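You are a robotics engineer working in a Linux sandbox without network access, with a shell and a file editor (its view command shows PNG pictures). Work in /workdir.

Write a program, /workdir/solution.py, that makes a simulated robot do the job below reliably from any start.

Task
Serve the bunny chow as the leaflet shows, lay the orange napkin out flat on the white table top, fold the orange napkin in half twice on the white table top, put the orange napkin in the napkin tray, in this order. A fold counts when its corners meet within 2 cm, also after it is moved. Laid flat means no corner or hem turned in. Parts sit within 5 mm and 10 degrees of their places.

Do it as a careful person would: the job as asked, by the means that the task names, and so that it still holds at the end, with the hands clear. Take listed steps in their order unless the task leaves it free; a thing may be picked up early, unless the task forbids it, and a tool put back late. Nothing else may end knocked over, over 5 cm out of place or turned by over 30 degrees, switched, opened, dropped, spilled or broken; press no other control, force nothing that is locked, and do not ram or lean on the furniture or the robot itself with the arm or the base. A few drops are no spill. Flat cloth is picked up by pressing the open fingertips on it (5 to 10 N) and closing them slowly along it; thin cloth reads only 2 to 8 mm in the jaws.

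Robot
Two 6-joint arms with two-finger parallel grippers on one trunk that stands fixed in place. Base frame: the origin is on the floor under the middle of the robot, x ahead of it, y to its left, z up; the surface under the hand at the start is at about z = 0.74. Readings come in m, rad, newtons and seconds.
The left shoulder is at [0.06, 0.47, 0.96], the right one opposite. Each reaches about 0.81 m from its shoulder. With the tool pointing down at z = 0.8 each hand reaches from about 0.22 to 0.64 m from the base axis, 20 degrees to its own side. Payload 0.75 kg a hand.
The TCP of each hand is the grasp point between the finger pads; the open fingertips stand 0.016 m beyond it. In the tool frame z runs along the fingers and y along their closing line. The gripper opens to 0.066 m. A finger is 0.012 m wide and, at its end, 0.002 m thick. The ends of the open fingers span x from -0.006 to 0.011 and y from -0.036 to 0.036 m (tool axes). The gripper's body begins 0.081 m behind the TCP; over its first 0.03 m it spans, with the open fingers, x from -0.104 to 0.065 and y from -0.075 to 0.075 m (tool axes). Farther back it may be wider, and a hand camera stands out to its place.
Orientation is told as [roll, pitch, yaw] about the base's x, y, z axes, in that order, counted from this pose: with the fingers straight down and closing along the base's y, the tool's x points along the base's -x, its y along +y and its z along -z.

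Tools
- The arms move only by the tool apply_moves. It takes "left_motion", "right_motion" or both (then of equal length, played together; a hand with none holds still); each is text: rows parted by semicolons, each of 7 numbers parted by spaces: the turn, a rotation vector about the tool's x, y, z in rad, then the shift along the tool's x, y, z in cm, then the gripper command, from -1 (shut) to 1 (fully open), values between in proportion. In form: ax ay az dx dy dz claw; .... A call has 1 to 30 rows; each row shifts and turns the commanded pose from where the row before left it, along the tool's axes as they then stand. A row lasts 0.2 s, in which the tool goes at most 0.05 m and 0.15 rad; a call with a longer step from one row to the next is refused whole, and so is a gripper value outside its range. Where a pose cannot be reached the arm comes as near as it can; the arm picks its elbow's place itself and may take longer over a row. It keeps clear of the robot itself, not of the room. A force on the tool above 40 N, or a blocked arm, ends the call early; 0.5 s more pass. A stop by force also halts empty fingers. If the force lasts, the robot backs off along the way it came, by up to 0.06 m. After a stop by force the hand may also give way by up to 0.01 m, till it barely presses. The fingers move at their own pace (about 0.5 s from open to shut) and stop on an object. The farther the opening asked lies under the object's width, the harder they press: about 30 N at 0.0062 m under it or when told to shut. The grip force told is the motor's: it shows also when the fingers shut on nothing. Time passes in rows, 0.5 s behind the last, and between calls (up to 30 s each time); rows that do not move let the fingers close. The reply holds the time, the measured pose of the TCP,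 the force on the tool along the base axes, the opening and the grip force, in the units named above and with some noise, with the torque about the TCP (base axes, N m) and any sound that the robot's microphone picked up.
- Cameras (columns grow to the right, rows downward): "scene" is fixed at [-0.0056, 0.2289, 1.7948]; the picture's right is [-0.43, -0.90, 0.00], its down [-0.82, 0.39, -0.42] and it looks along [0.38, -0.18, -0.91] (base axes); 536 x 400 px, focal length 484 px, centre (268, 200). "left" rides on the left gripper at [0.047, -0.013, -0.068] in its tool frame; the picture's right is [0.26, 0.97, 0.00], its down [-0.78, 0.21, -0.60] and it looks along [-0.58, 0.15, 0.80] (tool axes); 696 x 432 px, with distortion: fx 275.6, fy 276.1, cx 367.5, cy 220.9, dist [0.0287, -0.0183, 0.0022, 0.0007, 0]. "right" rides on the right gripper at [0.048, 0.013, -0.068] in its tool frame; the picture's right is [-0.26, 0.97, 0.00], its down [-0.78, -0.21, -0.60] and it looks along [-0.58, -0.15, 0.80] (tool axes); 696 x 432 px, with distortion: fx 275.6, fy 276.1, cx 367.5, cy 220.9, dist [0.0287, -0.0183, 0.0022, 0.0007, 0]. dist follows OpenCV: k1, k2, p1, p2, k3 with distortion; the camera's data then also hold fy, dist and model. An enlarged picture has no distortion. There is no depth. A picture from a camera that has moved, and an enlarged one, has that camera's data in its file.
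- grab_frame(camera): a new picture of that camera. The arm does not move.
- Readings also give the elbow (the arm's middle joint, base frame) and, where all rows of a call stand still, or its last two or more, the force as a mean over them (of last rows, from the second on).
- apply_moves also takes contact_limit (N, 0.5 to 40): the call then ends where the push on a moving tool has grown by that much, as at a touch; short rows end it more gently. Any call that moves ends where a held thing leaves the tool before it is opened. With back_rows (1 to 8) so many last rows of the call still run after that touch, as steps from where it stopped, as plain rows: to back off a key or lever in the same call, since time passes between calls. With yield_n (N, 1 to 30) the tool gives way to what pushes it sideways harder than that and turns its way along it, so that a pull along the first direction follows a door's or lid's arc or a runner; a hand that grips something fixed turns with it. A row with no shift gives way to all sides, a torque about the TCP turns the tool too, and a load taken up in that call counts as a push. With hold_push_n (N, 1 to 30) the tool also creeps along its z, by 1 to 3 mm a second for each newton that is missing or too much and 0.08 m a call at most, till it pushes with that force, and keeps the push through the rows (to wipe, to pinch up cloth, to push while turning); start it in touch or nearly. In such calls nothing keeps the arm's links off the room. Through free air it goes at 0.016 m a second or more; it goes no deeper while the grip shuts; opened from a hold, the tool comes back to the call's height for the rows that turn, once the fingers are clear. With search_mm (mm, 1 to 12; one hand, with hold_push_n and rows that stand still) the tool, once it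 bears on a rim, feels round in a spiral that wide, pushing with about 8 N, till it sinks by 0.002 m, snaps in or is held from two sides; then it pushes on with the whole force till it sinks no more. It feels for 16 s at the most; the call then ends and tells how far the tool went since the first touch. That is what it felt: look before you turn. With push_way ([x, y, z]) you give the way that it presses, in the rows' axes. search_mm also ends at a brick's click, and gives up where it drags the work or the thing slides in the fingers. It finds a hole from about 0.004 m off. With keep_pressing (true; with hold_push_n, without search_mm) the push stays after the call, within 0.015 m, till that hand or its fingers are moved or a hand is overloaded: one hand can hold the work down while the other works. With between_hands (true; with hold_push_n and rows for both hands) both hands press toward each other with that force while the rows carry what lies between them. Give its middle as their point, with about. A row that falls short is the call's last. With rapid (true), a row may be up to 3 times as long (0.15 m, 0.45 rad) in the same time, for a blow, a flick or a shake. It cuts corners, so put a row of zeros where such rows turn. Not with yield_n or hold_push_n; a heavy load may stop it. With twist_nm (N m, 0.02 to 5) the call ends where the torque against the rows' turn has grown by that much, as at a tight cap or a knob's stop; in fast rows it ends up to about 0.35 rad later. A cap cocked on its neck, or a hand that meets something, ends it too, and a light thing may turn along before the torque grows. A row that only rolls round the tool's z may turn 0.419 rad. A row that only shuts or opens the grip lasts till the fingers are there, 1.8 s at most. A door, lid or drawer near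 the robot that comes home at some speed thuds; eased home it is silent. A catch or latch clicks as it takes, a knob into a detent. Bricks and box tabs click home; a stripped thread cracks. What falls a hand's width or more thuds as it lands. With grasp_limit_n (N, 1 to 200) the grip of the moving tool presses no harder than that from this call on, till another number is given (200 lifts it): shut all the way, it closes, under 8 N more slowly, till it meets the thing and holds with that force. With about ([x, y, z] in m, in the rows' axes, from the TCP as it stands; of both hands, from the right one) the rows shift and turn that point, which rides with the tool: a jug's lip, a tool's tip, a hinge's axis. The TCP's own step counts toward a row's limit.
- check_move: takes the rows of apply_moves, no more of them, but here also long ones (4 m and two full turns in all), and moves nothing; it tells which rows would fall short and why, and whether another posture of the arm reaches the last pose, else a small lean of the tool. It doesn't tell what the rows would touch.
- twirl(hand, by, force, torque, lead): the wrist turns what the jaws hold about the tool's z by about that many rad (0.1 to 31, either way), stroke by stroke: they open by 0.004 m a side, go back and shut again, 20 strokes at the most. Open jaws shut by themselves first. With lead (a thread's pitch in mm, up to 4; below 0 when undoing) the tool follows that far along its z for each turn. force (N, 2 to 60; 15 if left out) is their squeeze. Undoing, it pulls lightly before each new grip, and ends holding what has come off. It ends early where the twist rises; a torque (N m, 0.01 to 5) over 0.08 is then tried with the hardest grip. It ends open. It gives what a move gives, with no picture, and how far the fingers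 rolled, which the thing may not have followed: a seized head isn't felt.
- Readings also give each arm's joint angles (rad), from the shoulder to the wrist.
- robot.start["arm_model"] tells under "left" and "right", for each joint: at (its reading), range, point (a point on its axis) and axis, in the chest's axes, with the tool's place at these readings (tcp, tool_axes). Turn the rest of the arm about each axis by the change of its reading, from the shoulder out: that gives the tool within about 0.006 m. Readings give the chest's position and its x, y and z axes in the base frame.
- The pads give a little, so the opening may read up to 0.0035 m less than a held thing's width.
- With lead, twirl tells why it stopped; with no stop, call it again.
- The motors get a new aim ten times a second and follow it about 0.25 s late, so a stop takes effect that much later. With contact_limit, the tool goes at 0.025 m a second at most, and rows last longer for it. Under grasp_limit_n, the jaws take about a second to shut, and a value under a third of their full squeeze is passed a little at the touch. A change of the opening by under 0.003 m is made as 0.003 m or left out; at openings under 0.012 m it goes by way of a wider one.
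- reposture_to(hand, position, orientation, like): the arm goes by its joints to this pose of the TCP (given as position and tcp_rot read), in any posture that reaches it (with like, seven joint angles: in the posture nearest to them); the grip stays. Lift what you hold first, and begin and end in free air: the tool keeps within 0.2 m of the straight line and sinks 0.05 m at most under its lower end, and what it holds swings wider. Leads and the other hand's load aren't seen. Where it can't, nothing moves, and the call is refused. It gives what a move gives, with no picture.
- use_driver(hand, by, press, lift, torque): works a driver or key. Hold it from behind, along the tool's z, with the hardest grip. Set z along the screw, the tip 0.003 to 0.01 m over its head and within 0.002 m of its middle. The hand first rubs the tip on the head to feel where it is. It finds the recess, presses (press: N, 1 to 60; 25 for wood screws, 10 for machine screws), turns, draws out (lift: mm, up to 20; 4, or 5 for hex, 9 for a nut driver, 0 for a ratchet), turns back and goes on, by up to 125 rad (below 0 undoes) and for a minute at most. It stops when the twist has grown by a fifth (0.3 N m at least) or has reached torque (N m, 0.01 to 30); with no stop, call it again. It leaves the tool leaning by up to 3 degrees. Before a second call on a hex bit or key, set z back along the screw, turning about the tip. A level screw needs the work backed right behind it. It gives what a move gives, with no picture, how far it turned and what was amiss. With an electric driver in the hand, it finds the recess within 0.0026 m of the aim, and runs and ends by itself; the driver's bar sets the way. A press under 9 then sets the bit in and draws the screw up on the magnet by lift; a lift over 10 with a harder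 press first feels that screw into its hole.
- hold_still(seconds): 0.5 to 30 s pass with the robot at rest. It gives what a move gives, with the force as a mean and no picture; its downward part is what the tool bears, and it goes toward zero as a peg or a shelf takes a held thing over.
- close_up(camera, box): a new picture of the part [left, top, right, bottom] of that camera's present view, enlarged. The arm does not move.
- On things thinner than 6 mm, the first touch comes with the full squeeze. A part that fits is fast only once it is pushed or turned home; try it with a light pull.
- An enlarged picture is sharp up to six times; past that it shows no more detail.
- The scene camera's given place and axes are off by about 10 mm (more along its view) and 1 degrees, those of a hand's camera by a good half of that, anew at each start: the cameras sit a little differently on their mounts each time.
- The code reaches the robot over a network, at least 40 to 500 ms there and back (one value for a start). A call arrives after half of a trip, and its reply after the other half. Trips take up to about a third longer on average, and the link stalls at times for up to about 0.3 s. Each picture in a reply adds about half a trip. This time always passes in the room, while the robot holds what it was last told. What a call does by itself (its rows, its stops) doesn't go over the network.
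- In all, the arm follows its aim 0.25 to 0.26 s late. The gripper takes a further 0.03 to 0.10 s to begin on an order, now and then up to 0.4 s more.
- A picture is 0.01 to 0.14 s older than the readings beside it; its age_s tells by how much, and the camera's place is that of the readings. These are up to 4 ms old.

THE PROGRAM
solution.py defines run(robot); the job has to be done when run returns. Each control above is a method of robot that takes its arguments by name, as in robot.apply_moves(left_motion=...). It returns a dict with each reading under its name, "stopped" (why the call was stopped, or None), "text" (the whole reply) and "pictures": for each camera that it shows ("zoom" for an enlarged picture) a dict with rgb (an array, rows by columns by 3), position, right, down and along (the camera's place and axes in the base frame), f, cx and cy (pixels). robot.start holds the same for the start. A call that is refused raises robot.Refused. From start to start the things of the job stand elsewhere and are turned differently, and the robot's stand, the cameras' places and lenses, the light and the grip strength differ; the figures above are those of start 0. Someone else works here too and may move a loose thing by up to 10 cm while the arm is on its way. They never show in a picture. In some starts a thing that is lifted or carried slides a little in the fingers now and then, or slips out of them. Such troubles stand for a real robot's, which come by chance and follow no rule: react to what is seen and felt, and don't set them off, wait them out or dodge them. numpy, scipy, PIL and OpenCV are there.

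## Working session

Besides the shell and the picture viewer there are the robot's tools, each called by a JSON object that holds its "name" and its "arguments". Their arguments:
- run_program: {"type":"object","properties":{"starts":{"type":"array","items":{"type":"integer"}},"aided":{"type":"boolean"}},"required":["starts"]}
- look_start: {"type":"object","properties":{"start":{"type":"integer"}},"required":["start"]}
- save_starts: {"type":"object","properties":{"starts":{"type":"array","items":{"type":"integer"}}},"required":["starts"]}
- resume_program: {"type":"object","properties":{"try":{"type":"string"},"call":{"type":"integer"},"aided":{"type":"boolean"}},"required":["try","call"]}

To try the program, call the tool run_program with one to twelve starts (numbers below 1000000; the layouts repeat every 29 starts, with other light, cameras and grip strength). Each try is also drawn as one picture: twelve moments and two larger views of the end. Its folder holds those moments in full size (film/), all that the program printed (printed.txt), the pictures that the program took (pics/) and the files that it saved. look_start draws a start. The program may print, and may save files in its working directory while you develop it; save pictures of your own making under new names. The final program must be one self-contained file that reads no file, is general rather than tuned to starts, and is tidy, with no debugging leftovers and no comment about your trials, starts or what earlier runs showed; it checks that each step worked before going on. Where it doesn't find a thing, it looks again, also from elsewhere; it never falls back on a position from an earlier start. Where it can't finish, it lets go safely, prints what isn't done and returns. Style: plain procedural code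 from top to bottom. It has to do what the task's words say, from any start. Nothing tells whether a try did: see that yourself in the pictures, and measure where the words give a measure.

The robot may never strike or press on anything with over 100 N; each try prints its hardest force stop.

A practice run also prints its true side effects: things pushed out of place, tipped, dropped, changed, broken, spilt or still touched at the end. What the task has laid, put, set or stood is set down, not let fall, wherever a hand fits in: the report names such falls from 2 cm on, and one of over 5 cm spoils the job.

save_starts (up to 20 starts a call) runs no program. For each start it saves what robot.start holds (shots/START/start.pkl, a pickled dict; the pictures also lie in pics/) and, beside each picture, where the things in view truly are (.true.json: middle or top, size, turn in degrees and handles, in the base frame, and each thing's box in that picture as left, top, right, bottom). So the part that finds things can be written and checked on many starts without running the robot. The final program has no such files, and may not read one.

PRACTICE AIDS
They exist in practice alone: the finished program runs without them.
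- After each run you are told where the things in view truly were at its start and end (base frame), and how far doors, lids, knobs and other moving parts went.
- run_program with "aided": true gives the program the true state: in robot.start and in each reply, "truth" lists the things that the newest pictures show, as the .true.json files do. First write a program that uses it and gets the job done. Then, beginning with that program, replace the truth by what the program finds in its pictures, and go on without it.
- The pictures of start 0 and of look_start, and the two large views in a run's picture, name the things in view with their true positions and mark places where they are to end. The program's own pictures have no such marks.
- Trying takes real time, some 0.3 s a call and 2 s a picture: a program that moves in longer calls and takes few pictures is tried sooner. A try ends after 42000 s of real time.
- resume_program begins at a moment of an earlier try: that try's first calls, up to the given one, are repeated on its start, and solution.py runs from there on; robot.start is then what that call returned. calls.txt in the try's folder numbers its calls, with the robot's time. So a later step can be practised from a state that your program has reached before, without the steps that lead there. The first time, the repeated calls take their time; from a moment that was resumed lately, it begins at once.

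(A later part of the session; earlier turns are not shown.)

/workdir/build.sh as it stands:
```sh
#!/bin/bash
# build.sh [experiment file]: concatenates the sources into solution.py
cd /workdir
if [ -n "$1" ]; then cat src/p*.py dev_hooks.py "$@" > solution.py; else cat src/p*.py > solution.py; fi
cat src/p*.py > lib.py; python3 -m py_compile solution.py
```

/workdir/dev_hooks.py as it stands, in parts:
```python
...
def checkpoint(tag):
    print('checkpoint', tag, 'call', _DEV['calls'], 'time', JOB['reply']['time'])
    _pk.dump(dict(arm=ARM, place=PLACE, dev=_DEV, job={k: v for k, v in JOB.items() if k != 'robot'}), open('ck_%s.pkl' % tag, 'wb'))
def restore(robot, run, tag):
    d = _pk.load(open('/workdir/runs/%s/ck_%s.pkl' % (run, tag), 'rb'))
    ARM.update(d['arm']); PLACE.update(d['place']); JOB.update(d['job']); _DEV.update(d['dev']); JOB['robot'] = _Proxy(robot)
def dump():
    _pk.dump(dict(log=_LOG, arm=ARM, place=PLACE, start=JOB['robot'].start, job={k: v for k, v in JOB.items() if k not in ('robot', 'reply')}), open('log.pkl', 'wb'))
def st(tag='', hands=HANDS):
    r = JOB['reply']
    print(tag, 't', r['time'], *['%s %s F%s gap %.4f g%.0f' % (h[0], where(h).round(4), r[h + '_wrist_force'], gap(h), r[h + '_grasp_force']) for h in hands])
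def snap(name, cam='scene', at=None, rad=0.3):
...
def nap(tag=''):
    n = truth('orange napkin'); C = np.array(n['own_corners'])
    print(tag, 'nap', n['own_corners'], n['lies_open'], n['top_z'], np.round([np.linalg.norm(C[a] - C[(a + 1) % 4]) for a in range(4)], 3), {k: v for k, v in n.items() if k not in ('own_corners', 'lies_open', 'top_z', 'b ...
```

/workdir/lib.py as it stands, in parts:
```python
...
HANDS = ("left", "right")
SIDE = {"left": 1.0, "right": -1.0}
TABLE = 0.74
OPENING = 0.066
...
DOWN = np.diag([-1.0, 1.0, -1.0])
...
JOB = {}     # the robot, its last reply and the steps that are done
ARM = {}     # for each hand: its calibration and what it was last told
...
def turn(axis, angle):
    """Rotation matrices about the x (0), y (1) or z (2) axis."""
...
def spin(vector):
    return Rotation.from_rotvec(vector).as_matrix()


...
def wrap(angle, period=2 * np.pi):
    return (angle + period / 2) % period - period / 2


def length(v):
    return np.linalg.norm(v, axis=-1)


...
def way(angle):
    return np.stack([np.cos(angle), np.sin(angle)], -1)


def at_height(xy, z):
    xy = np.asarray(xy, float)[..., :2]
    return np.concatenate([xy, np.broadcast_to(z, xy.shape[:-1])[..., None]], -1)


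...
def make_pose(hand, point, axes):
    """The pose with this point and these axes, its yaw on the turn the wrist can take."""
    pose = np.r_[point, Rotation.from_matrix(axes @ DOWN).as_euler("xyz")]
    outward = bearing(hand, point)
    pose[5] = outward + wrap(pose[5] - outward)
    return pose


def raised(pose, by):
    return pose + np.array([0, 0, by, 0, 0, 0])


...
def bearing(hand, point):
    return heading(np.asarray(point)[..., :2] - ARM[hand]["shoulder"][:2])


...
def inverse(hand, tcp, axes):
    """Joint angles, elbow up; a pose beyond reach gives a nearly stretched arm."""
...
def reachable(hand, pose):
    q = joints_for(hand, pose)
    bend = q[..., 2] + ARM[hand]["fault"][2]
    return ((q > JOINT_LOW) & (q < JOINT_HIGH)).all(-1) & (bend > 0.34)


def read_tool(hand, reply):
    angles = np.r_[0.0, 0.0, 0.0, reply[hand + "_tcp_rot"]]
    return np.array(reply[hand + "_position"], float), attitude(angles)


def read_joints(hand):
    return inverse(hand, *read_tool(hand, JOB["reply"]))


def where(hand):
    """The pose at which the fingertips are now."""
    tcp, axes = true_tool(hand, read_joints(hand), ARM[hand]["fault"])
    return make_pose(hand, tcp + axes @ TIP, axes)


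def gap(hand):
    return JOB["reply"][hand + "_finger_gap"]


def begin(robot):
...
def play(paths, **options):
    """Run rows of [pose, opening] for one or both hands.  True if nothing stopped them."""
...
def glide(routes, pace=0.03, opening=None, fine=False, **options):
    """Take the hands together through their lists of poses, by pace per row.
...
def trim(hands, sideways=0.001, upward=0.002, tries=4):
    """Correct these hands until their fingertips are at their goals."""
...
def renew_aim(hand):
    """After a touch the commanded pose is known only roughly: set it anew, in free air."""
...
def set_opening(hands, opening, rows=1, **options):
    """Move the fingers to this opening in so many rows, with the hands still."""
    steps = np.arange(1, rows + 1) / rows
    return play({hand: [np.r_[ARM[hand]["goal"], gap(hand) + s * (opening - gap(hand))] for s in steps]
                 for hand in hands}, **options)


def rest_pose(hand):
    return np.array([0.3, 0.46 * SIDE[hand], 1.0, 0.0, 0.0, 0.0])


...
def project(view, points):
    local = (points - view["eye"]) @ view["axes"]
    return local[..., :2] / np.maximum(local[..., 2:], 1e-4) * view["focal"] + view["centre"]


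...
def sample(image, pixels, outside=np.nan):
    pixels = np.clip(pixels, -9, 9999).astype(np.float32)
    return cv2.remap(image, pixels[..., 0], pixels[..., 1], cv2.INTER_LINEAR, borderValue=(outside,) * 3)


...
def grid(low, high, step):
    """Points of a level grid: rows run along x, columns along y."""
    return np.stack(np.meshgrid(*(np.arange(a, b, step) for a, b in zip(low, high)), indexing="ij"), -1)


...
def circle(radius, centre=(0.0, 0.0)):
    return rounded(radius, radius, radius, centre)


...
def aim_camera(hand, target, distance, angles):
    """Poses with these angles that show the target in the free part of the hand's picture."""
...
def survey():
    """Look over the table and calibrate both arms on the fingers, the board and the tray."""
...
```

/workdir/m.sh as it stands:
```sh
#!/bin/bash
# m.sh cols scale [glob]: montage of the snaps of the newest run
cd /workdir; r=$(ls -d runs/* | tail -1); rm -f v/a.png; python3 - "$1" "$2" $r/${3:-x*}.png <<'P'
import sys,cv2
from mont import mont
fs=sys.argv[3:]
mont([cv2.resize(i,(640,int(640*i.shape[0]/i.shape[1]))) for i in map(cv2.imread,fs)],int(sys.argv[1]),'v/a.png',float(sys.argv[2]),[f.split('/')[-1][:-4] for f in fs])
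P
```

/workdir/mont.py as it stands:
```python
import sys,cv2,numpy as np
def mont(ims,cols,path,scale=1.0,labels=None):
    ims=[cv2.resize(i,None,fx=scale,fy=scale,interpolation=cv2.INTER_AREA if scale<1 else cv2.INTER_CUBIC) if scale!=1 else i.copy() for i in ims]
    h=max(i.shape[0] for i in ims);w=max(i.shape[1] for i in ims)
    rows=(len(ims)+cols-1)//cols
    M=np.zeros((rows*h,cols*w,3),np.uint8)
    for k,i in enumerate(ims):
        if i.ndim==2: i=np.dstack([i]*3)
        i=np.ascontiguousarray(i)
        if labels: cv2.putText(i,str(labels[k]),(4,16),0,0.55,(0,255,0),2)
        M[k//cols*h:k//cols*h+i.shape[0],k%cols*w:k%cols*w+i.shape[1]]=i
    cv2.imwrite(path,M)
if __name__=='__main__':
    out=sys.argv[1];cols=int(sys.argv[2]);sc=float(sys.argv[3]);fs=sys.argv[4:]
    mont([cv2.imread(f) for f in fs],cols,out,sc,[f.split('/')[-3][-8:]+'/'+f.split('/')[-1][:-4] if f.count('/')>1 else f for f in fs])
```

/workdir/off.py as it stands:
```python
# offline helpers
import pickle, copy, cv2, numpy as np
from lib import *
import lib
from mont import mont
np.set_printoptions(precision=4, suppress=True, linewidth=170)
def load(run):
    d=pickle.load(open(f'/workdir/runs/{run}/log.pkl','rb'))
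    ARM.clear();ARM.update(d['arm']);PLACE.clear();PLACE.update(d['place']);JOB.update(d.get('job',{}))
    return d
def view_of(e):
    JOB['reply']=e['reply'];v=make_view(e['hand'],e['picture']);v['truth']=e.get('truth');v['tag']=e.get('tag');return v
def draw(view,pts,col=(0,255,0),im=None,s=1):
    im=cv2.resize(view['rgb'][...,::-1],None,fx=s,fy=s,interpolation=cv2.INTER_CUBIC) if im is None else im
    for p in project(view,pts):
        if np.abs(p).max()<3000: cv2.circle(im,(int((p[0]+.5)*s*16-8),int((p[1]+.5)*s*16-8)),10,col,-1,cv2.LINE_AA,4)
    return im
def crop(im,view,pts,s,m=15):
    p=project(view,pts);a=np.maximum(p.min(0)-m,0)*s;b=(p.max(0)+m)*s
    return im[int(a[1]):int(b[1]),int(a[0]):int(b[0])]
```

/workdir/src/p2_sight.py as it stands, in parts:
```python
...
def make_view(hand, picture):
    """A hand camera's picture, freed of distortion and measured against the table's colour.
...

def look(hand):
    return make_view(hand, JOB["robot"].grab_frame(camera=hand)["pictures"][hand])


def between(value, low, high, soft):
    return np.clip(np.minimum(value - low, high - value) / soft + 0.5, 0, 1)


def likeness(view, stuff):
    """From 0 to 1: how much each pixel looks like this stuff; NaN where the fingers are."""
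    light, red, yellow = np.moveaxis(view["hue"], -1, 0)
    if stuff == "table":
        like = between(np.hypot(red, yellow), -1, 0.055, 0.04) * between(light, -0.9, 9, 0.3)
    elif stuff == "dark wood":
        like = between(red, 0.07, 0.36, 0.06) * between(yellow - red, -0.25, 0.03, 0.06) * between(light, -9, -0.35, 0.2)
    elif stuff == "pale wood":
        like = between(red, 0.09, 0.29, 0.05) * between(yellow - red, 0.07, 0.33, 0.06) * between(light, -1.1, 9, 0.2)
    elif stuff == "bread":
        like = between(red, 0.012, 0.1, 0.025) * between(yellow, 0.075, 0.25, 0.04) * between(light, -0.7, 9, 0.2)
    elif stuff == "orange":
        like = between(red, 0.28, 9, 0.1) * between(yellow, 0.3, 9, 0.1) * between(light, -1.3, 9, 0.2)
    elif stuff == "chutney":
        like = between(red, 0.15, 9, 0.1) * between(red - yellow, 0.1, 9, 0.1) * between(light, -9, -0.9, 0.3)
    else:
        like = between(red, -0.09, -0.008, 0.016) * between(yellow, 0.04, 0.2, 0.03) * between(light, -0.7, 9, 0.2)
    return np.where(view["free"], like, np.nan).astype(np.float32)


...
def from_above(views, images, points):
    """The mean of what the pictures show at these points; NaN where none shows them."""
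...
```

{"name": "resume_program", "arguments": {"try": "010_start13", "call": 42}}

```text
start 13: the program ran to its end; ended at 129 s after 34 calls; force stops 0; side effects: none; picture: runs/015_start13/film.png
truly, at the start (base frame, m): serving board middle [0.319, -0.219, 0.748], turned -88.0 degrees; curry-filled loaf middle [0.512, -0.316, 0.77], turned -111.0 degrees; bread plug middle [0.318, -0.527, 0.752], turned -5.0 degrees; sambal spoon middle [0.523, -0.102, 0.746], turned -70.0 degrees; carrot sambal dish middle [0.562, -0.445, 0.756], turned 80.0 degrees; chutney dish middle [0.366, -0.397, 0.756], turned -163.0 degrees; raita dish middle [0.291, -0.387, 0.756], turned 123.0 degrees; orange napkin middle [0.392, 0.056, 0.756], its own corners [[0.351, 0.074, 0.74], [0.337, 0.007, 0.755], [0.47, -0.067, 0.741], [0.454, 0.163, 0.743]], 35% lying open; white table top top [0.506, -0.01, 0.74], turned -90.0 degrees; tray top [0.331, 0.303, 0.745], turned -92.0 degrees; napkin tray middle [0.331, 0.303, 0.754], turned -92.0 degrees; leaflet middle [0.692, -0.094, 0.873], turned -95.0 degrees
truly, at the end (base frame, m): serving board middle [0.319, -0.219, 0.748], turned -88.0 degrees; curry-filled loaf middle [0.512, -0.316, 0.77], turned -111.0 degrees; bread plug middle [0.318, -0.527, 0.752], turned -5.0 degrees; sambal spoon middle [0.523, -0.102, 0.746], turned -70.0 degrees; carrot sambal dish middle [0.562, -0.445, 0.756], turned 80.0 degrees; chutney dish middle [0.366, -0.397, 0.756], turned -163.0 degrees; raita dish middle [0.291, -0.387, 0.756], turned 123.0 degrees; orange napkin middle [0.392, 0.056, 0.756], its own corners [[0.351, 0.074, 0.74], [0.337, 0.007, 0.755], [0.47, -0.067, 0.741], [0.454, 0.163, 0.743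]], 35% lying open; white table top top [0.506, -0.01, 0.74], turned -90.0 degrees; tray top [0.331, 0.303, 0.745], turned -92.0 degrees; napkin tray middle [0.331, 0.303, 0.754], turned -92.0 degrees
.09, 0.17, 0.02]
lo miss [-1.1 -1.1 -0.8  5.   4.7 -3.8] lag [ -1.  -2.  -1.   9.  -2. -12.] F [0.6, 0.3, 3.9] [-0.03, 0.25, -0.08]
hover miss [-2.1 -0.5 -0.8  9.5  0.4  3.2] lag [ -2.  -5.  -2.  10.  -8. -10.] F [-2.9, -0.6, 4.6] [-0.1, 0.25, 0.05]
on miss [ 0.4  1.1  0.1 -4.9 -4.7  4.9] lag [-1. -4. -3. -0. -3.  4.] F [-2.0, -1.0, 4.2] [-0.11, 0.21, 0.04]
press miss [-0.2  0.7 -1.6 -0.9 -4.8  4.8] lag [-0. -4. -2. -1. -2.  4.] F [-3.1, -0.7, 3.1] [0.07, -0.21, -0.02]
press miss [-0.3  0.8 -2.2 -0.9 -4.7  4.7] lag [-1.  1. -3. -0.  1.  4.] F [1.3, 0.7, 9.1] [-0.21, 0.46, -0.02]
press miss [-0.4  0.7 -2.3 -0.9 -4.6  4.7] lag [-1.  6. -3. -0.  1.  4.] F [-0.7, -0.3, 12.7] [-0.21, 0.33, -0.06]
press miss [-0.4  0.9 -2.6  2.1 -4.8  4.7] lag [-1. 10. -0. -1. -3.  4.] F [-5.4, -2.3, 15.7] [-0.12, -0.21, 0.06]
press miss [-0.4  0.9 -2.7  2.1 -4.8  4.7] lag [-1. 16. -0. -1. -2.  4.] F [-4.0, -0.7, 24.5] [-0.28, 0.39, 0.05]
elbow miss [-0.4  1.  -2.6  3.2 -2.7  4.8] lag [-3. 15.  7.  4. -4. -2.] F [-3.4, -0.3, 20.5] [-0.04, -0.19, -0.06]
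up miss [ -4.9  -0.4 -10.1  28.7  -2.    1.3] lag [ -1. -23. -12.  -3.   7.   1.] F [0.5, 0.6, -6.6] [0.04, -0.22, 0.03]
[0.24  0.12  0.74  0.    0.    0.475] [-1.0744  0.53    1.9188 -0.0519  0.6475 -1.4976]
hi miss [ 0.7  2.7 -2.7 10.9  4.4 -1.6] lag [ -7.  -7.   0.   6.  -4. -12.] F [0.3, -0.4, 4.3] [0.17, 0.17, -0.02]
lo miss [ 0.9  1.6 -2.3 10.2 -0.6 -1. ] lag [-4. -8.  5. -1. -7. -4.] F [0.0, 0.2, 4.1] [0.15, 0.17, 0.05]
hover miss [-0.1 -0.5  0.7 -2.2 -0.3  3.2] lag [-3. -6.  4. -2. -6.  1.] F [1.1, -1.8, 4.0] [0.21, 0.08, -0.1]
on miss [-0.6  0.1 -0.5 -2.2  0.2  4.7] lag [-1. -6.  1. -1. -1.  7.] F [1.6, -1.0, 7.2] [0.12, 0.06, -0.03]
press miss [-0.6 -0.1 -0.6 -4.3 -0.7  4.7] lag [-1.  0. -1. -3.  2.  8.] F [1.1, 0.7, 10.4] [0.09, 0.11, 0.07]
press miss [-0.6 -0.2 -0.6 -4.   1.6  0.7] lag [-2.  6.  0.  1.  2.  0.] F [-0.9, 3.4, 12.3] [0.16, 0.01, -0.02]
press miss [-0.5 -0.3 -0.7 -4.1  0.5  0.7] lag [-1. 12.  1. -1.  2.  2.] F [-3.1, 5.4, 17.7] [0.05, 0.21, 0.02]
press miss [-0.5 -0.9 -0.6 -2.1  0.3  0.8] lag [-1. 16.  5. -1. -3.  3.] F [-4.5, 9.0, 21.5] [-0.53, -0.26, -0.05]
press miss [-0.4 -1.1 -0.7 -4.1  0.4  0.7] lag [-1. 22.  4. -1.  0.  3.] F [-1.8, 5.1, 27.0] [-0.09, 0.05, -0.04]
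elbow miss [-0.6 -1.1 -0.7 -4.   1.5  0.7] lag [-1. 22. 10.  1.  0.  1.] F [-0.6, 1.5, 24.9] [-0.38, -0.3, -0.07]
up miss [ -2.5   4.2 -15.7  40.7  -3.1   2.2] lag [  2. -35.  -8.  -4.   2.   6.] F [0.1, -1.4, -5.9] [-0.12, -0.14, -0.01]
```

```bash
cd /workdir && head -16 $(ls -d runs/* | tail -1)/printed.txt
```

```text
renew miss [ 0.7  0.2 -2.2 -0.7  5.6 -1.3] lag [-2. -7. -1.  1.  3. -3.] F [2.1, 0.7, 1.3] [-0.1, -0.19, -0.01]
[0.55   0.25   0.74   0.     0.     1.1485] [-0.4042  0.9064  1.1499 -0.0519  1.04   -1.5009]
hi miss [-3.4  1.8 -5.1 13.3  1.7 -1.8] lag [ -1.  -4. -10.   2.   1.  -4.] F [-0.2, 1.3, 3.5] [0.15, 0.16, -0.06]
lo miss [-2.1  1.1 -4.5 10.3  1.5 -5. ] lag [-1. -7. -2.  2. -1. -7.] F [0.7, -0.1, 3.4] [0.01, 0.25, 0.02]
hover miss [-2.2  0.7 -1.8 10.6 -1.7  3.3] lag [  0. -11.  -2.  -0.  -8.  -1.] F [-6.8, 3.2, 3.6] [0.01, 0.24, 0.02]
on miss [-0.6 -0.6 -0.7  3.8  1.   1.1] lag [  1. -14.   2.   1. -13.   0.] F [-9.7, 4.4, 3.2] [0.08, 0.23, -0.01]
press miss [ 1.  -0.9 -1.  -3.3 -0.6  1.1] lag [ 1. -9.  2. -1. -5.  1.] F [-4.1, 1.4, 6.9] [0.07, 0.41, -0.06]
press miss [ 1.  -0.9 -1.1 -3.3 -0.6  1.1] lag [ 1. -3.  2. -1. -5.  1.] F [-2.1, 1.3, 8.9] [0.26, 0.43, -0.03]
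press miss [ 1.1 -0.9 -1.3 -1.3 -0.8  1.1] lag [ 1.  1.  6. -1. -8.  1.] F [-11.9, 4.8, 12.5] [-0.06, -0.06, -0.03]
press miss [ 1.2 -1.  -1.4 -1.3 -0.8  1.1] lag [ 1.  7.  7. -1. -9.  1.] F [-2.9, 1.8, 16.1] [0.21, 0.59, -0.07]
press miss [ 1.7 -1.6 -1.5  0.8  1.   1.3] lag [  1.   8.  15.   1. -15.   0.] F [-13.6, 6.3, 19.3] [-0.22, -0.29, 0.01]
elbow miss [ 1.8 -1.5 -1.5 -1.3 -0.9  1.3] lag [  2.  10.  18.  -1. -11.   2.] F [-0.7, 0.6, 17.0] [-0.16, -0.03, 0.0]
up miss [ -4.7   2.4 -22.7  50.4  -2.1   2.2] lag [  0. -42.  -2.  -2.  -7.   3.] F [2.6, -1.4, -6.0] [-0.09, -0.19, 0.03]
[0.35   0.55   0.74   0.     0.     1.8392] [ 0.2906  0.3506  2.2926 -0.0519  0.4531 -1.4968]
hi miss [-0.5 -0.4 -1.   4.   0.1 -2.2] lag [ 1. -4.  1.  0. -1. -2.] F [1.5, 0.1, 3.0] [-0.09, 0.17, 0.02]
lo miss [-1.1 -1.1 -0.8  5.   4.7 -3.8] lag [ -1.  -2.  -1.   9.  -2. -12.] F [0.6, 0.3, 3.9] [-0.03, 0.25, -0.08]
```

```bash
cd /workdir && cat > ex_cloth.py <<'E'
def tilted(hand, point, yaw, lean):
    out = bearing(hand, point)
    axes = spin(np.r_[way(out - np.pi / 2), 0] * lean) @ turn(2, yaw) @ DOWN
    return make_pose(hand, point, axes)
def least_lean(hand, point, yaw):
    for lean in np.arange(0,1.6,.05):
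        if reachable(hand, tilted(hand, point, yaw, lean)): return tilted(hand, point, yaw, lean+.08 if lean else 0)
    print('UNREACHABLE',hand,point)
def lifting(hand): return JOB['reply'][hand + '_wrist_force'][2]
def take_lag(hand): ARM[hand]['lead'] = inverse(hand, *ARM[hand]['aim']) - read_joints(hand)
def descend(poses, **o):
    glide({h: raised(p, .02) for h, p in poses.items()}, pace=.012, **o)
    for h in poses: ARM[h]['idle'] = lifting(h)
    for z in (.007, 0):
        for h in poses: take_lag(h)
        glide({h: raised(p, z) for h, p in poses.items()}, pace=.01, fine=True)
def press(hands, force):
    for _ in range(8):
        weak = [h for h in hands if lifting(h) - ARM[h]['idle'] < force - 1]
        if not weak: return
        for h in weak: ARM[h]['lead'][1] += np.clip((force - lifting(h) + ARM[h]['idle']) / 700, .002, .012)
        play({h: [np.r_[ARM[h]['goal'], ARM[h]['opening']]] * 2 for h in weak})
def pinch(poses, opening, force=7, rows=8):
    glide({h: raised(p, .06) for h, p in poses.items()}, opening=opening)
    descend(poses); press(poses, force)
    for h in poses: print('   touch', h, ((where(h) - poses[h]) * 1e3).round(1), 'F', round(lifting(h) - ARM[h]['idle'], 1), end=' ')
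    set_opening(poses, 0, rows)
    print('gap', [gap(h) for h in poses], 'F', [round(lifting(h) - ARM[h]['idle'], 1) for h in poses])
def lay_go(poses, opening=.05, force=4):
    descend(poses); press(poses, force); set_opening(poses, opening, 6)
    glide({h: raised(p, .06) for h, p in poses.items()}, pace=.015)
E
cat > e3.py <<'E'
def run(robot):
    restore(robot,'014_start13','b')
    try:
        m=np.array([.37,.05,.75]);y0=.047
        Y={h:ARM[h]['goal'][5] for h in HANDS}
        def at(x,z,w,yaw=Y): return {h:least_lean(h,[x,y0+SIDE[h]*w/2,z],yaw[h]) for h in HANDS}
        for w in(.23,.24,.25):
            glide(at(.5,1.04,w),pace=.02);trim(HANDS,.002,.004,2);st('up');nap()
        snap('s',at=m+[.05,0,.1]);snap('l','left');snap('r','right')
        Y2={'left':np.pi*.75,'right':-np.pi*.75}
        glide(at(.5,1.04,.24),pace=.02)
        for x,z in((.5,1.0),(.45,.96),(.38,.89),(.31,.82),(.26,.775)):
            glide(at(x,z,.24),pace=.02);nap();snap('s',at=m)
        lay_go(at(.245,.741,.235));nap()
        glide({h:rest_pose(h) for h in HANDS});snap('s',at=m);nap()
        checkpoint('c')
    finally: dump()
E
./build.sh ex_cloth.py e3.py
```

```text
(no output)
```

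{"name": "resume_program", "arguments": {"try": "014_start13", "call": 72, "aided": true}}

```text
start 13: the program ran to its end; ended at 150 s after 32 calls; force stops 0; side effects: none; picture: runs/016_start13/film.png
truly, at the start (base frame, m): serving board middle [0.319, -0.219, 0.748], turned -88.0 degrees; curry-filled loaf middle [0.512, -0.316, 0.77], turned -111.0 degrees; bread plug middle [0.318, -0.527, 0.752], turned -5.0 degrees; sambal spoon middle [0.523, -0.102, 0.746], turned -70.0 degrees; carrot sambal dish middle [0.562, -0.445, 0.756], turned 80.0 degrees; chutney dish middle [0.366, -0.397, 0.756], turned -163.0 degrees; raita dish middle [0.291, -0.387, 0.756], turned 123.0 degrees; orange napkin middle [0.392, 0.056, 0.756], its own corners [[0.351, 0.074, 0.74], [0.337, 0.007, 0.755], [0.47, -0.067, 0.741], [0.454, 0.163, 0.743]], 35% lying open; white table top top [0.506, -0.01, 0.74], turned -90.0 degrees; tray top [0.331, 0.303, 0.745], turned -92.0 degrees; napkin tray middle [0.331, 0.303, 0.754], turned -92.0 degrees; leaflet middle [0.692, -0.094, 0.873], turned -95.0 degrees
truly, at the end (base frame, m): serving board middle [0.319, -0.219, 0.748], turned -88.0 degrees; curry-filled loaf middle [0.512, -0.316, 0.77], turned -111.0 degrees; bread plug middle [0.318, -0.527, 0.752], turned -5.0 degrees; sambal spoon middle [0.523, -0.102, 0.746], turned -70.0 degrees; carrot sambal dish middle [0.562, -0.445, 0.756], turned 80.0 degrees; chutney dish middle [0.366, -0.397, 0.756], turned -163.0 degrees; raita dish middle [0.291, -0.387, 0.756], turned 123.0 degrees; orange napkin middle [0.327, 0.058, 0.743], its own corners [[0.449, 0.201, 0.765], [0.456, -0.083, 0.742], [0.279, -0.086, 0.747], [0.278, 0.198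, 0.741]], 69% lying open; white table top top [0.506, -0.01, 0.74], turned -90.0 degrees; tray top [0.333, 0.309, 0.745], turned -94.0 degrees; napkin tray middle [0.333, 0.309, 0.754], turned -94.0 degrees
up t 122.4 l [ 0.4972  0.1558  1.0335 -0.1695  0.02    1.0384] F[-14.2, 3.4, -7.0] gap 0.0019 g26 r [ 0.4953 -0.0614  1.0412  0.386  -0.0654 -0.6487] F[1.8, 7.1, -5.6] gap 0.0019 g26
 nap [[0.531, 0.142, 0.803], [0.472, -0.09, 0.806], [0.521, -0.084, 1.044], [0.523, 0.177, 1.021]] 0.2 1.055 [0.239 0.243 0.262 0.221] {}
up t 124.9 l [ 0.4942  0.1571  1.0375 -0.1268  0.0184  1.0273] F[12.3, -16.7, 2.8] gap 0.0019 g26 r [ 0.494  -0.0635  1.0401  0.376  -0.0606 -0.6389] F[-2.0, 7.6, -5.6] gap 0.0019 g26
 nap [[0.532, 0.139, 0.809], [0.467, -0.083, 0.804], [0.52, -0.085, 1.042], [0.519, 0.177, 1.022]] 0.21 1.053 [0.231 0.244 0.263 0.217] {}
up t 127.7 l [ 0.4914  0.158   1.039  -0.1316  0.0188  1.0207] F[2.7, -15.0, -4.9] gap 0.0019 g26 r [ 0.489  -0.0658  1.0429  0.3863 -0.0671 -0.634 ] F[13.2, 24.2, 3.7] gap 0.0019 g26
 nap [[0.526, 0.145, 0.81], [0.458, -0.084, 0.807], [0.516, -0.086, 1.045], [0.517, 0.177, 1.022]] 0.2 1.056 [0.239 0.245 0.264 0.215] {}
 nap [[0.533, 0.143, 0.768], [0.462, -0.079, 0.759], [0.513, -0.086, 0.994], [0.516, 0.175, 0.977]] 0.2 1.005 [0.233 0.241 0.262 0.212] {}
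 nap [[0.485, 0.187, 0.741], [0.447, -0.086, 0.741], [0.462, -0.087, 0.953], [0.467, 0.175, 0.926]] 0.22 0.965 [0.276 0.213 0.263 0.186] {}
 nap [[0.48, 0.192, 0.741], [0.453, -0.093, 0.741], [0.393, -0.086, 0.877], [0.395, 0.177, 0.861]] 0.41 0.89 [0.286 0.149 0.263 0.148] {}
 nap [[0.475, 0.192, 0.741], [0.453, -0.094, 0.741], [0.325, -0.084, 0.812], [0.326, 0.178, 0.795]] 0.6 0.824 [0.287 0.147 0.263 0.159] {}
 nap [[0.457, 0.198, 0.756], [0.452, -0.092, 0.742], [0.279, -0.084, 0.776], [0.281, 0.179, 0.759]] 0.66 0.788 [0.29  0.176 0.264 0.177] {}
   [101] stop: None [('left hand out of reach, approached as far as the arm can', "row 1 (row 1: the arm can't take that pose from this posture; short by 0.0 m and 0.105 rad)")]
 nap [[0.449, 0.201, 0.765], [0.456, -0.083, 0.742], [0.279, -0.086, 0.747], [0.278, 0.198, 0.741]] 0.69 0.769 [0.285 0.177 0.284 0.173] {}
 nap [[0.449, 0.201, 0.765], [0.456, -0.083, 0.742], [0.279, -0.086, 0.747], [0.278, 0.198, 0.741]] 0.69 0.769 [0.285 0.177 0.284 0.173] {}
checkpoint c call 104 time 149.9
```

```bash
cd /workdir && ./m.sh 3 0.8
```

```text
(no output)
```

View /workdir/v/a.png

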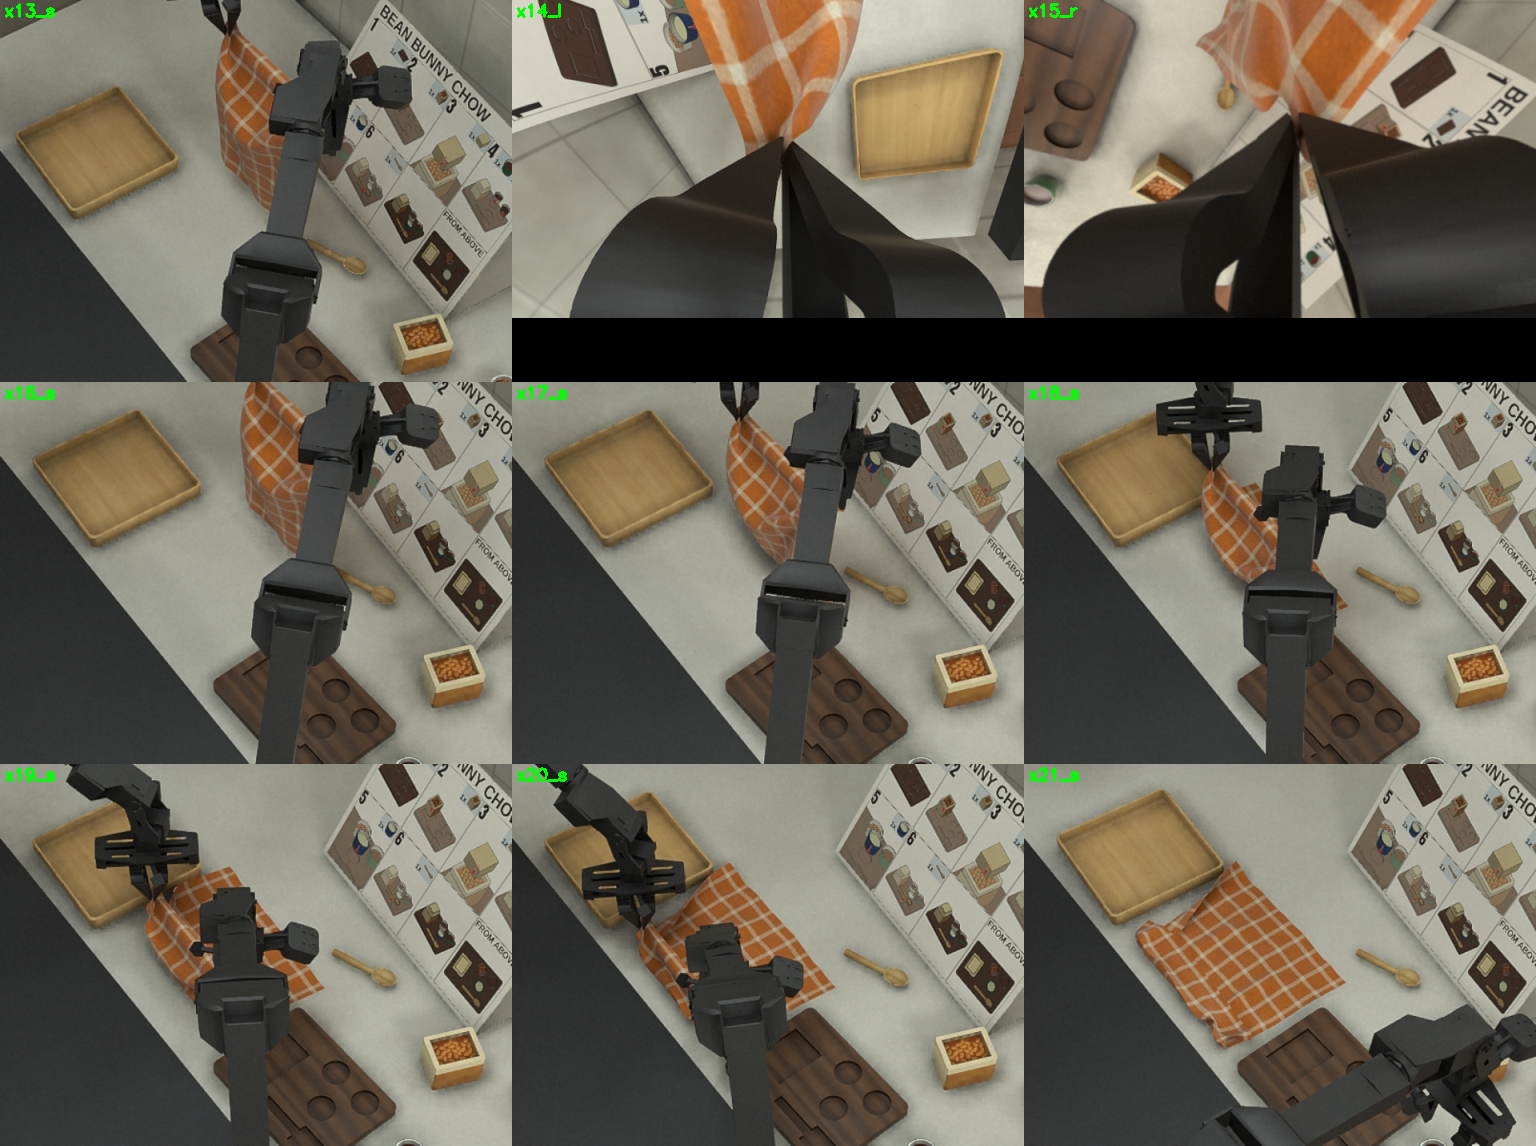

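```bash
cd /workdir && cat > e3.py <<'E'
def run(robot):
    begin(robot)
    try:
        survey()
        for h in HANDS: ARM[h]['drifted']=True;renew_aim(h)
        for h in HANDS: f=ARM[h]['fault'];print(h,np.degrees(f[:6]).round(1),(f[6:12]*1e3).round(1),np.degrees(f[12:]).round(1))
        glide({h:rest_pose(h) for h in HANDS});m=np.array([.38,.04,.75]);snap('s',at=m);nap()
        checkpoint('survey')
    finally: dump()
E
./build.sh ex_cloth.py e3.py
```

```text
(no output)
```

{"name": "run_program", "arguments": {"starts": [22], "aided": true}}

```text
start 22: the program ran to its end; ended at 60 s after 39 calls; force stops 0; side effects: none; picture: runs/017_start22/film.png
truly, at the start (base frame, m): serving board middle [0.325, -0.299, 0.748], turned -81.0 degrees; curry-filled loaf middle [0.277, -0.521, 0.77], turned -167.0 degrees; bread plug middle [0.429, -0.491, 0.752], turned 92.0 degrees; sambal spoon middle [0.514, -0.201, 0.746], turned 0.0 degrees; carrot sambal dish middle [0.568, -0.402, 0.756], turned 98.0 degrees; chutney dish middle [0.485, -0.295, 0.756], turned -160.0 degrees; raita dish middle [0.476, -0.378, 0.756], turned -80.0 degrees; orange napkin middle [0.421, 0.041, 0.76], its own corners [[0.404, 0.067, 0.74], [0.37, 0.008, 0.746], [0.425, -0.1, 0.746], [0.503, 0.092, 0.741]], 31% lying open; white table top top [0.506, -0.06, 0.74], turned -90.0 degrees; tray top [0.304, 0.348, 0.745], turned -91.0 degrees; leaflet middle [0.705, -0.26, 0.873], turned -90.0 degrees; napkin tray middle [0.304, 0.348, 0.754], turned -91.0 degrees
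truly, at the end (base frame, m): serving board middle [0.325, -0.299, 0.748], turned -81.0 degrees; curry-filled loaf middle [0.277, -0.521, 0.77], turned -167.0 degrees; bread plug middle [0.429, -0.491, 0.752], turned 92.0 degrees; sambal spoon middle [0.514, -0.201, 0.746], turned 0.0 degrees; carrot sambal dish middle [0.568, -0.402, 0.756], turned 98.0 degrees; chutney dish middle [0.485, -0.295, 0.756], turned -160.0 degrees; raita dish middle [0.476, -0.378, 0.756], turned -80.0 degrees; orange napkin middle [0.421, 0.041, 0.76], its own corners [[0.404, 0.067, 0.74], [0.37, 0.008, 0.746], [0.425, -0.1, 0.746], [0.503, 0.092, 0.741]], 31% lying open; white table top top [0.506, -0.06, 0.74], turned -90.0 degrees; tray top [0.304, 0.348, 0.745], turned -91.0 degrees; napkin tray middle [0.304, 0.348, 0.754], turned -91.0 degrees
board [ 0.35  -0.292  1.8  ] 0.9112364649772644
tray [0.306 0.376 0.   ] 0.9064947962760925
[0.1 0.3 1.9 2.6 0.3]
[0.6 1.5 1.9 3.  0.6 1.3 0.9 0.8 1.  4.7 1.  3.6 0.5 4.  4. ]
[0.9 1.6 1.9 3.  0.9 1.3 0.8 0.9 0.8 4.7 1.3 3.6 1.3 4.  4.  1.3 0.9 0.7]
left [ 0.1  0.1 -0.2 -2.1 -1.5  3.7] [-3.9  3.3  0.9 -1.2  0.5 -3.7] [ 0.3 -0.2  0.1]
right [-1.4 -0.  -0.1  2.7  3.2  5.4] [ 4.  -3.3  0.6 -4.8 -6.4  3.2] [-0.5  0.2  0.2]
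 nap [[0.404, 0.067, 0.74], [0.37, 0.008, 0.746], [0.425, -0.1, 0.746], [0.503, 0.092, 0.741]] 0.31 0.802 [0.068 0.121 0.207 0.102] {}
checkpoint survey call 39 time 59.2
```

```bash
cd /workdir && ./m.sh 1 1
```

```text
(no output)
```

View /workdir/v/a.png

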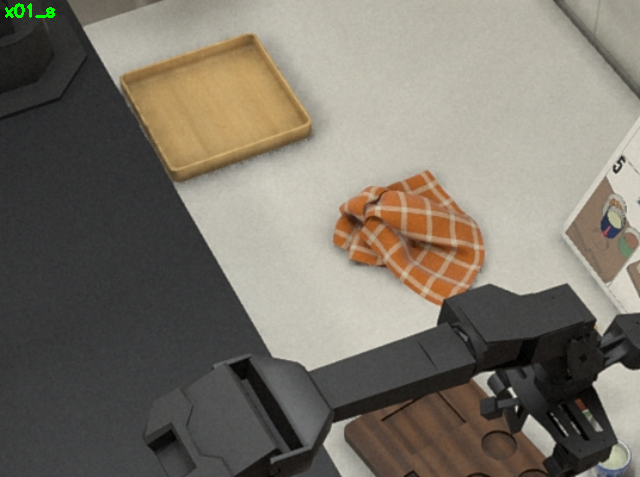

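```bash
cd /workdir && cat > t5.py <<'E'
from off import *
ims=[]
for run in ('010_start0','010_start13','010_start4'):
    d=load(run);c=pickle.load(open(f'runs/{run}/ck_survey.pkl','rb'));ARM.update(c['arm'])
    V=[view_of(e) for e in d['log'][19:]]
    n=d['log'][-1]['truth']['orange napkin'];m=np.array(n['centre'][:2])
    P=at_height(grid(m-.18,m+.18,.001),TABLE+.001)
    for v in V[:3]:
        im=sample(v['rgb'].astype(np.float32),project(v,P),0)[...,::-1].astype(np.uint8).copy()
        for q in n['own_corners']: cv2.circle(im,(int((q[1]-m[1]+.18)*1e3),int((q[0]-m[0]+.18)*1e3)),3,(0,255,0),1)
        ims.append(im)
    v=V[0];ims.append(np.clip(sample(v['hue'][...,2].copy(),project(v,P),0)*400,0,255).astype(np.uint8));ims.append(np.clip(sample(v['hue'][...,1].copy(),project(v,P),0)*400,0,255).astype(np.uint8))
    h=sample(v['hue'],project(v,P),0);o=(h[...,1]>.3).astype(np.uint8);cl=cv2.morphologyEx(o,cv2.MORPH_CLOSE,np.ones((11,11)));s=(cl>0)&(cv2.dilate(o,np.ones((4,4)))==0)
    print(run,'stripe',np.percentile(h[s],[5,50,95],axis=0).round(2).tolist(),'orange',np.percentile(h[cv2.erode(o,np.ones((4,4)))>0],[5,50,95],axis=0).round(2).tolist())
mont(ims,5,'v/a.png')
E
python3 t5.py
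```

```text
010_start0 stripe [[-0.52, 0.07, 0.09], [-0.29, 0.19, 0.16], [-0.08, 0.24, 0.19]] orange [[-0.96, 0.42, 0.3], [-0.74, 0.53, 0.62], [-0.57, 0.57, 0.79]]
010_start13 stripe [[-0.74, 0.07, 0.1], [-0.42, 0.18, 0.17], [-0.16, 0.23, 0.21]] orange [[-1.19, 0.43, 0.37], [-0.92, 0.53, 0.68], [-0.6, 0.56, 0.79]]
010_start4 stripe [[-0.7, 0.07, 0.09], [-0.33, 0.19, 0.17], [-0.1, 0.24, 0.22]] orange [[-1.31, 0.4, 0.22], [-0.84, 0.53, 0.64], [-0.52, 0.58, 0.85]]
```

View /workdir/v/a.png

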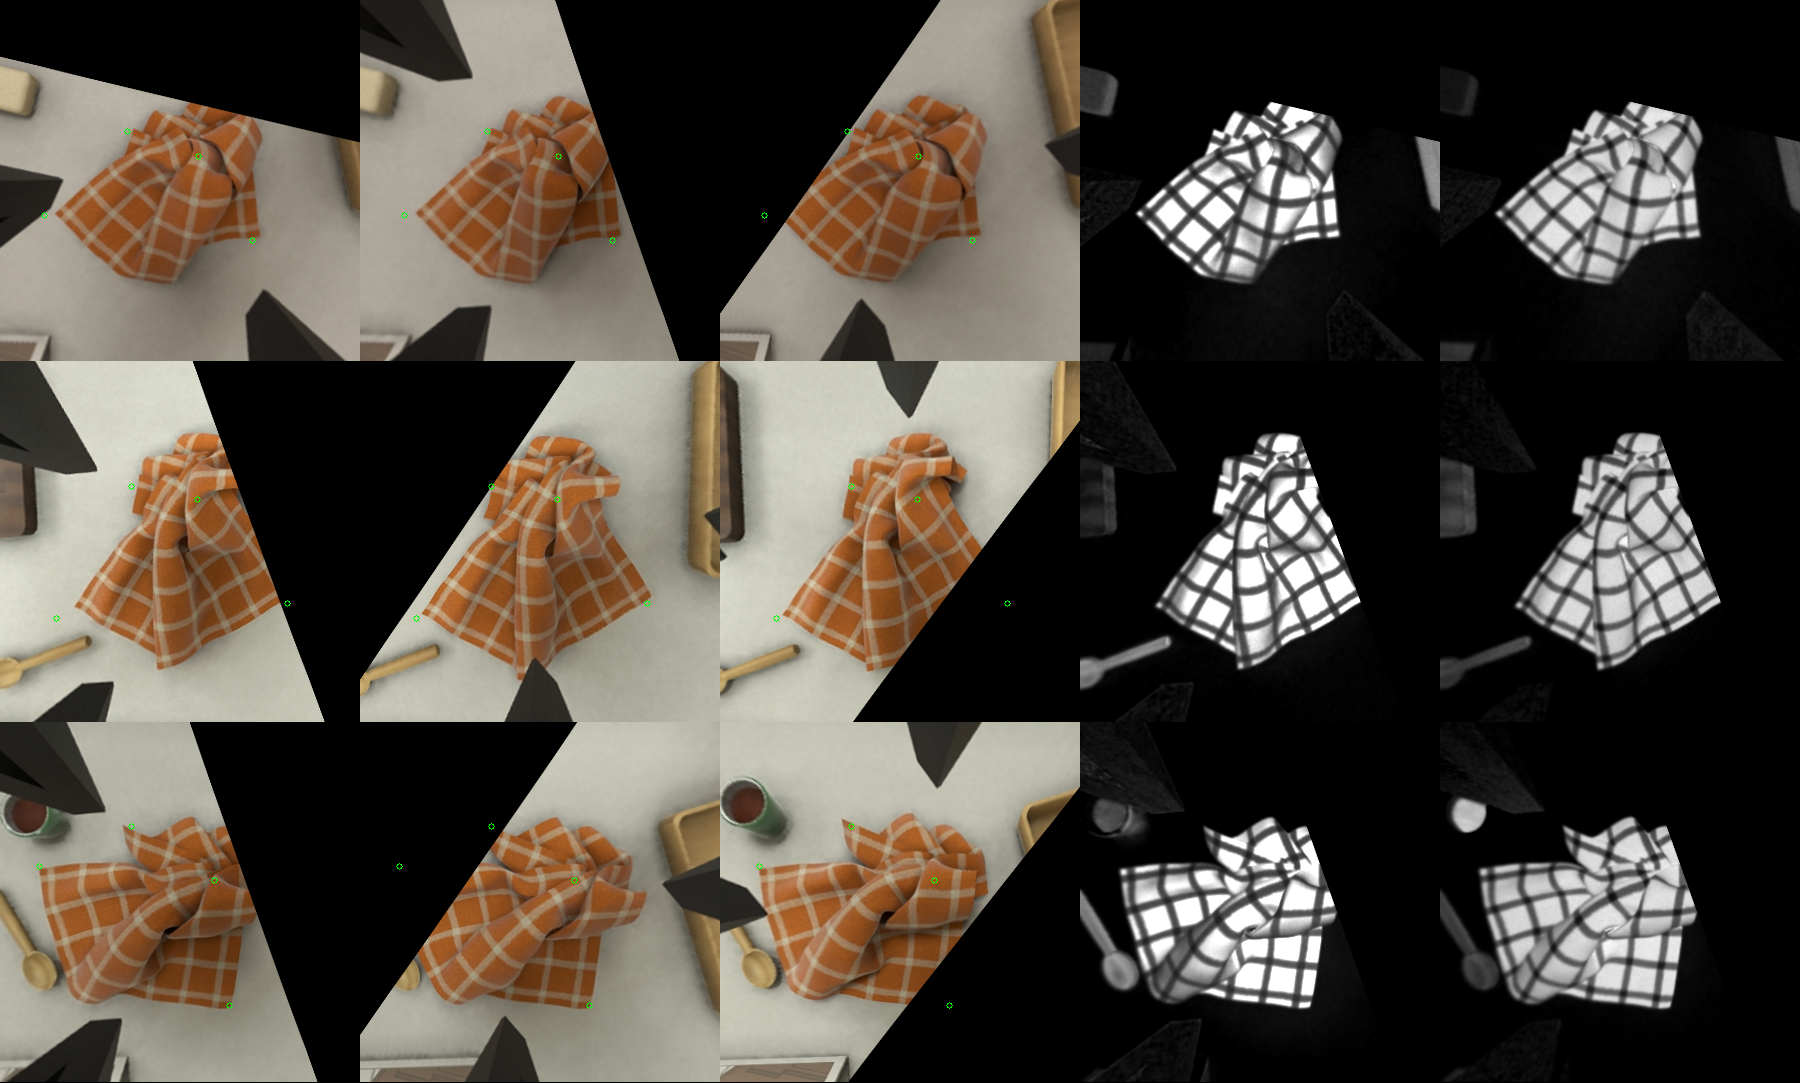

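```bash
cd /workdir && python3 - <<'E'
s=open('src/p2_sight.py').read()
s=s.replace('''def look(hand):
    return make_view(hand, JOB["robot"].grab_frame(camera=hand)["pictures"][hand])
''','''def look(hand):
    """A picture taken once the hand has come to rest."""
    tcp, axes = read_tool(hand, JOB["reply"])
    last = tcp + axes @ ARM[hand]["mount"][0]
    for _ in range(4):
        picture = JOB["robot"].grab_frame(camera=hand)["pictures"][hand]
        moved, last = length(last - picture["position"]), np.array(picture["position"])
        if moved < 0.0007:
            break
    return make_view(hand, picture)
''')
s=s.replace('''    elif stuff == "chutney":''','''    elif stuff == "cloth":
        near = cv2.dilate(((red > 0.33) & (yellow > 0.2) & (light > -1.9)).astype(np.uint8), np.ones((15, 15), np.uint8))
        like = near * between(red, 0.12, 9, 0.1) * between(yellow, 0.06, 9, 0.04)
    elif stuff == "chutney":''')
open('src/p2_sight.py','w').write(s)
E
cat >> ex_cloth.py <<'E'
def wedge_corners(views, low, high, step=.0015):
    points = grid(np.asarray(low) - .045, np.asarray(high) + .045, step)
    like = np.nan_to_num(from_above(views, [likeness(v, 'cloth') for v in views], at_height(points, TABLE + .001)), nan=.5)
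    k = grid((-30 * step,) * 2, (30.5 * step,) * 2, step)
    angles = np.arange(0, 2 * np.pi, np.radians(4)); S = []
    for a in angles:
        u, v = k @ way(a - np.pi / 4), k @ way(a + np.pi / 4); near, far = np.minimum(u, v), np.maximum(u, v)
        s = 1
        for im, m in ((like, (near > 0) & (near < .006) & (far < .04)), (like, (near > 0) & (far < .012)), (1 - like, (near < 0) & (near > -.006) & (far < .04))):
            s = s * cv2.matchTemplate(im, (m / m.sum()).astype(np.float32), cv2.TM_CCORR)
        S.append(s)
    S = np.array(S); best = S.max(0); pk = (best == ndimage.maximum_filter(best, 13)) & (best > .5)
    return sorted([(float(best[i, j]), points[i + 30, j + 30], angles[S[:, i, j].argmax()]) for i, j in zip(*np.nonzero(pk))], key=lambda c: -c[0])
def peek(hand, target, yaw=None, dist=.22):
    b = bearing(hand, target)
    for pitch in np.arange(.3, -.9, -.1):
        p = aim_camera(hand, at_height(target, TABLE), dist, np.array([[0, pitch, b if yaw is None else yaw]]))[0]
        if reachable(hand, p) and p[2] > .83: break
    glide({hand: p}, opening=OPENING); return look(hand)
def see_corner(hand, hint, r=.025):
    v = peek(hand, hint); c = wedge_corners([v], hint[:2] - r, hint[:2] + r)
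    print('  corner', hand, [(round(s, 2), p.round(4), round(a, 2)) for s, p, a in c[:2]], 'hint', hint)
    return c[0][1], c[0][2]
def yaw_near(hand, point, yaw, want):
    return make_pose(hand, at_height(point, TABLE), turn(2, want + wrap(yaw - want, np.pi)) @ DOWN)
E
cat > e3.py <<'E'
def run(robot):
    restore(robot,'017_start22','survey')
    try:
        C=nap();m=np.array([.38,.04,.75]);P={}
        for h,k in(('left',3),('right',2)):
            c,a=see_corner(h,C[k]);glide({h:raised(ARM[h]['goal'],.03)+[0,SIDE[h]*.12,0,0,0,0]})
            P[h]=yaw_near(h,c+way(a)*.032,a,a+np.pi);print(P[h],reachable(h,P[h]))
        for h in HANDS:
            glide({h:raised(P[h],.14)});pinch({h:P[h]},.04);snap('pinched',h)
        nap();y0=.02
        Y={'left':np.pi/4,'right':-np.pi/4}
        def at(x,z,w,yaw=Y): return {h:least_lean(h,[x,y0+SIDE[h]*w/2,z],yaw[h]) for h in HANDS}
        glide({h:raised(P[h],.08) for h in HANDS},pace=.015)
        glide(at(.42,1.04,.225),pace=.02);nap()
        glide(at(.25,1.04,.245),pace=.02);st();nap();snap('s',at=m+[-.05,0,.1]);checkpoint('hang')
        for x,z in((.25,1.0),(.31,.95),(.38,.88),(.45,.81),(.50,.775)):
            glide(at(x,z,.245),pace=.02);nap()
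        lay_go(at(.505,.741,.245),.044);nap()
        glide({h:rest_pose(h) for h in HANDS});snap('s',at=m);nap()
        checkpoint('flat')
    finally: dump()
E
./build.sh ex_cloth.py e3.py
```

```text
(no output)
```

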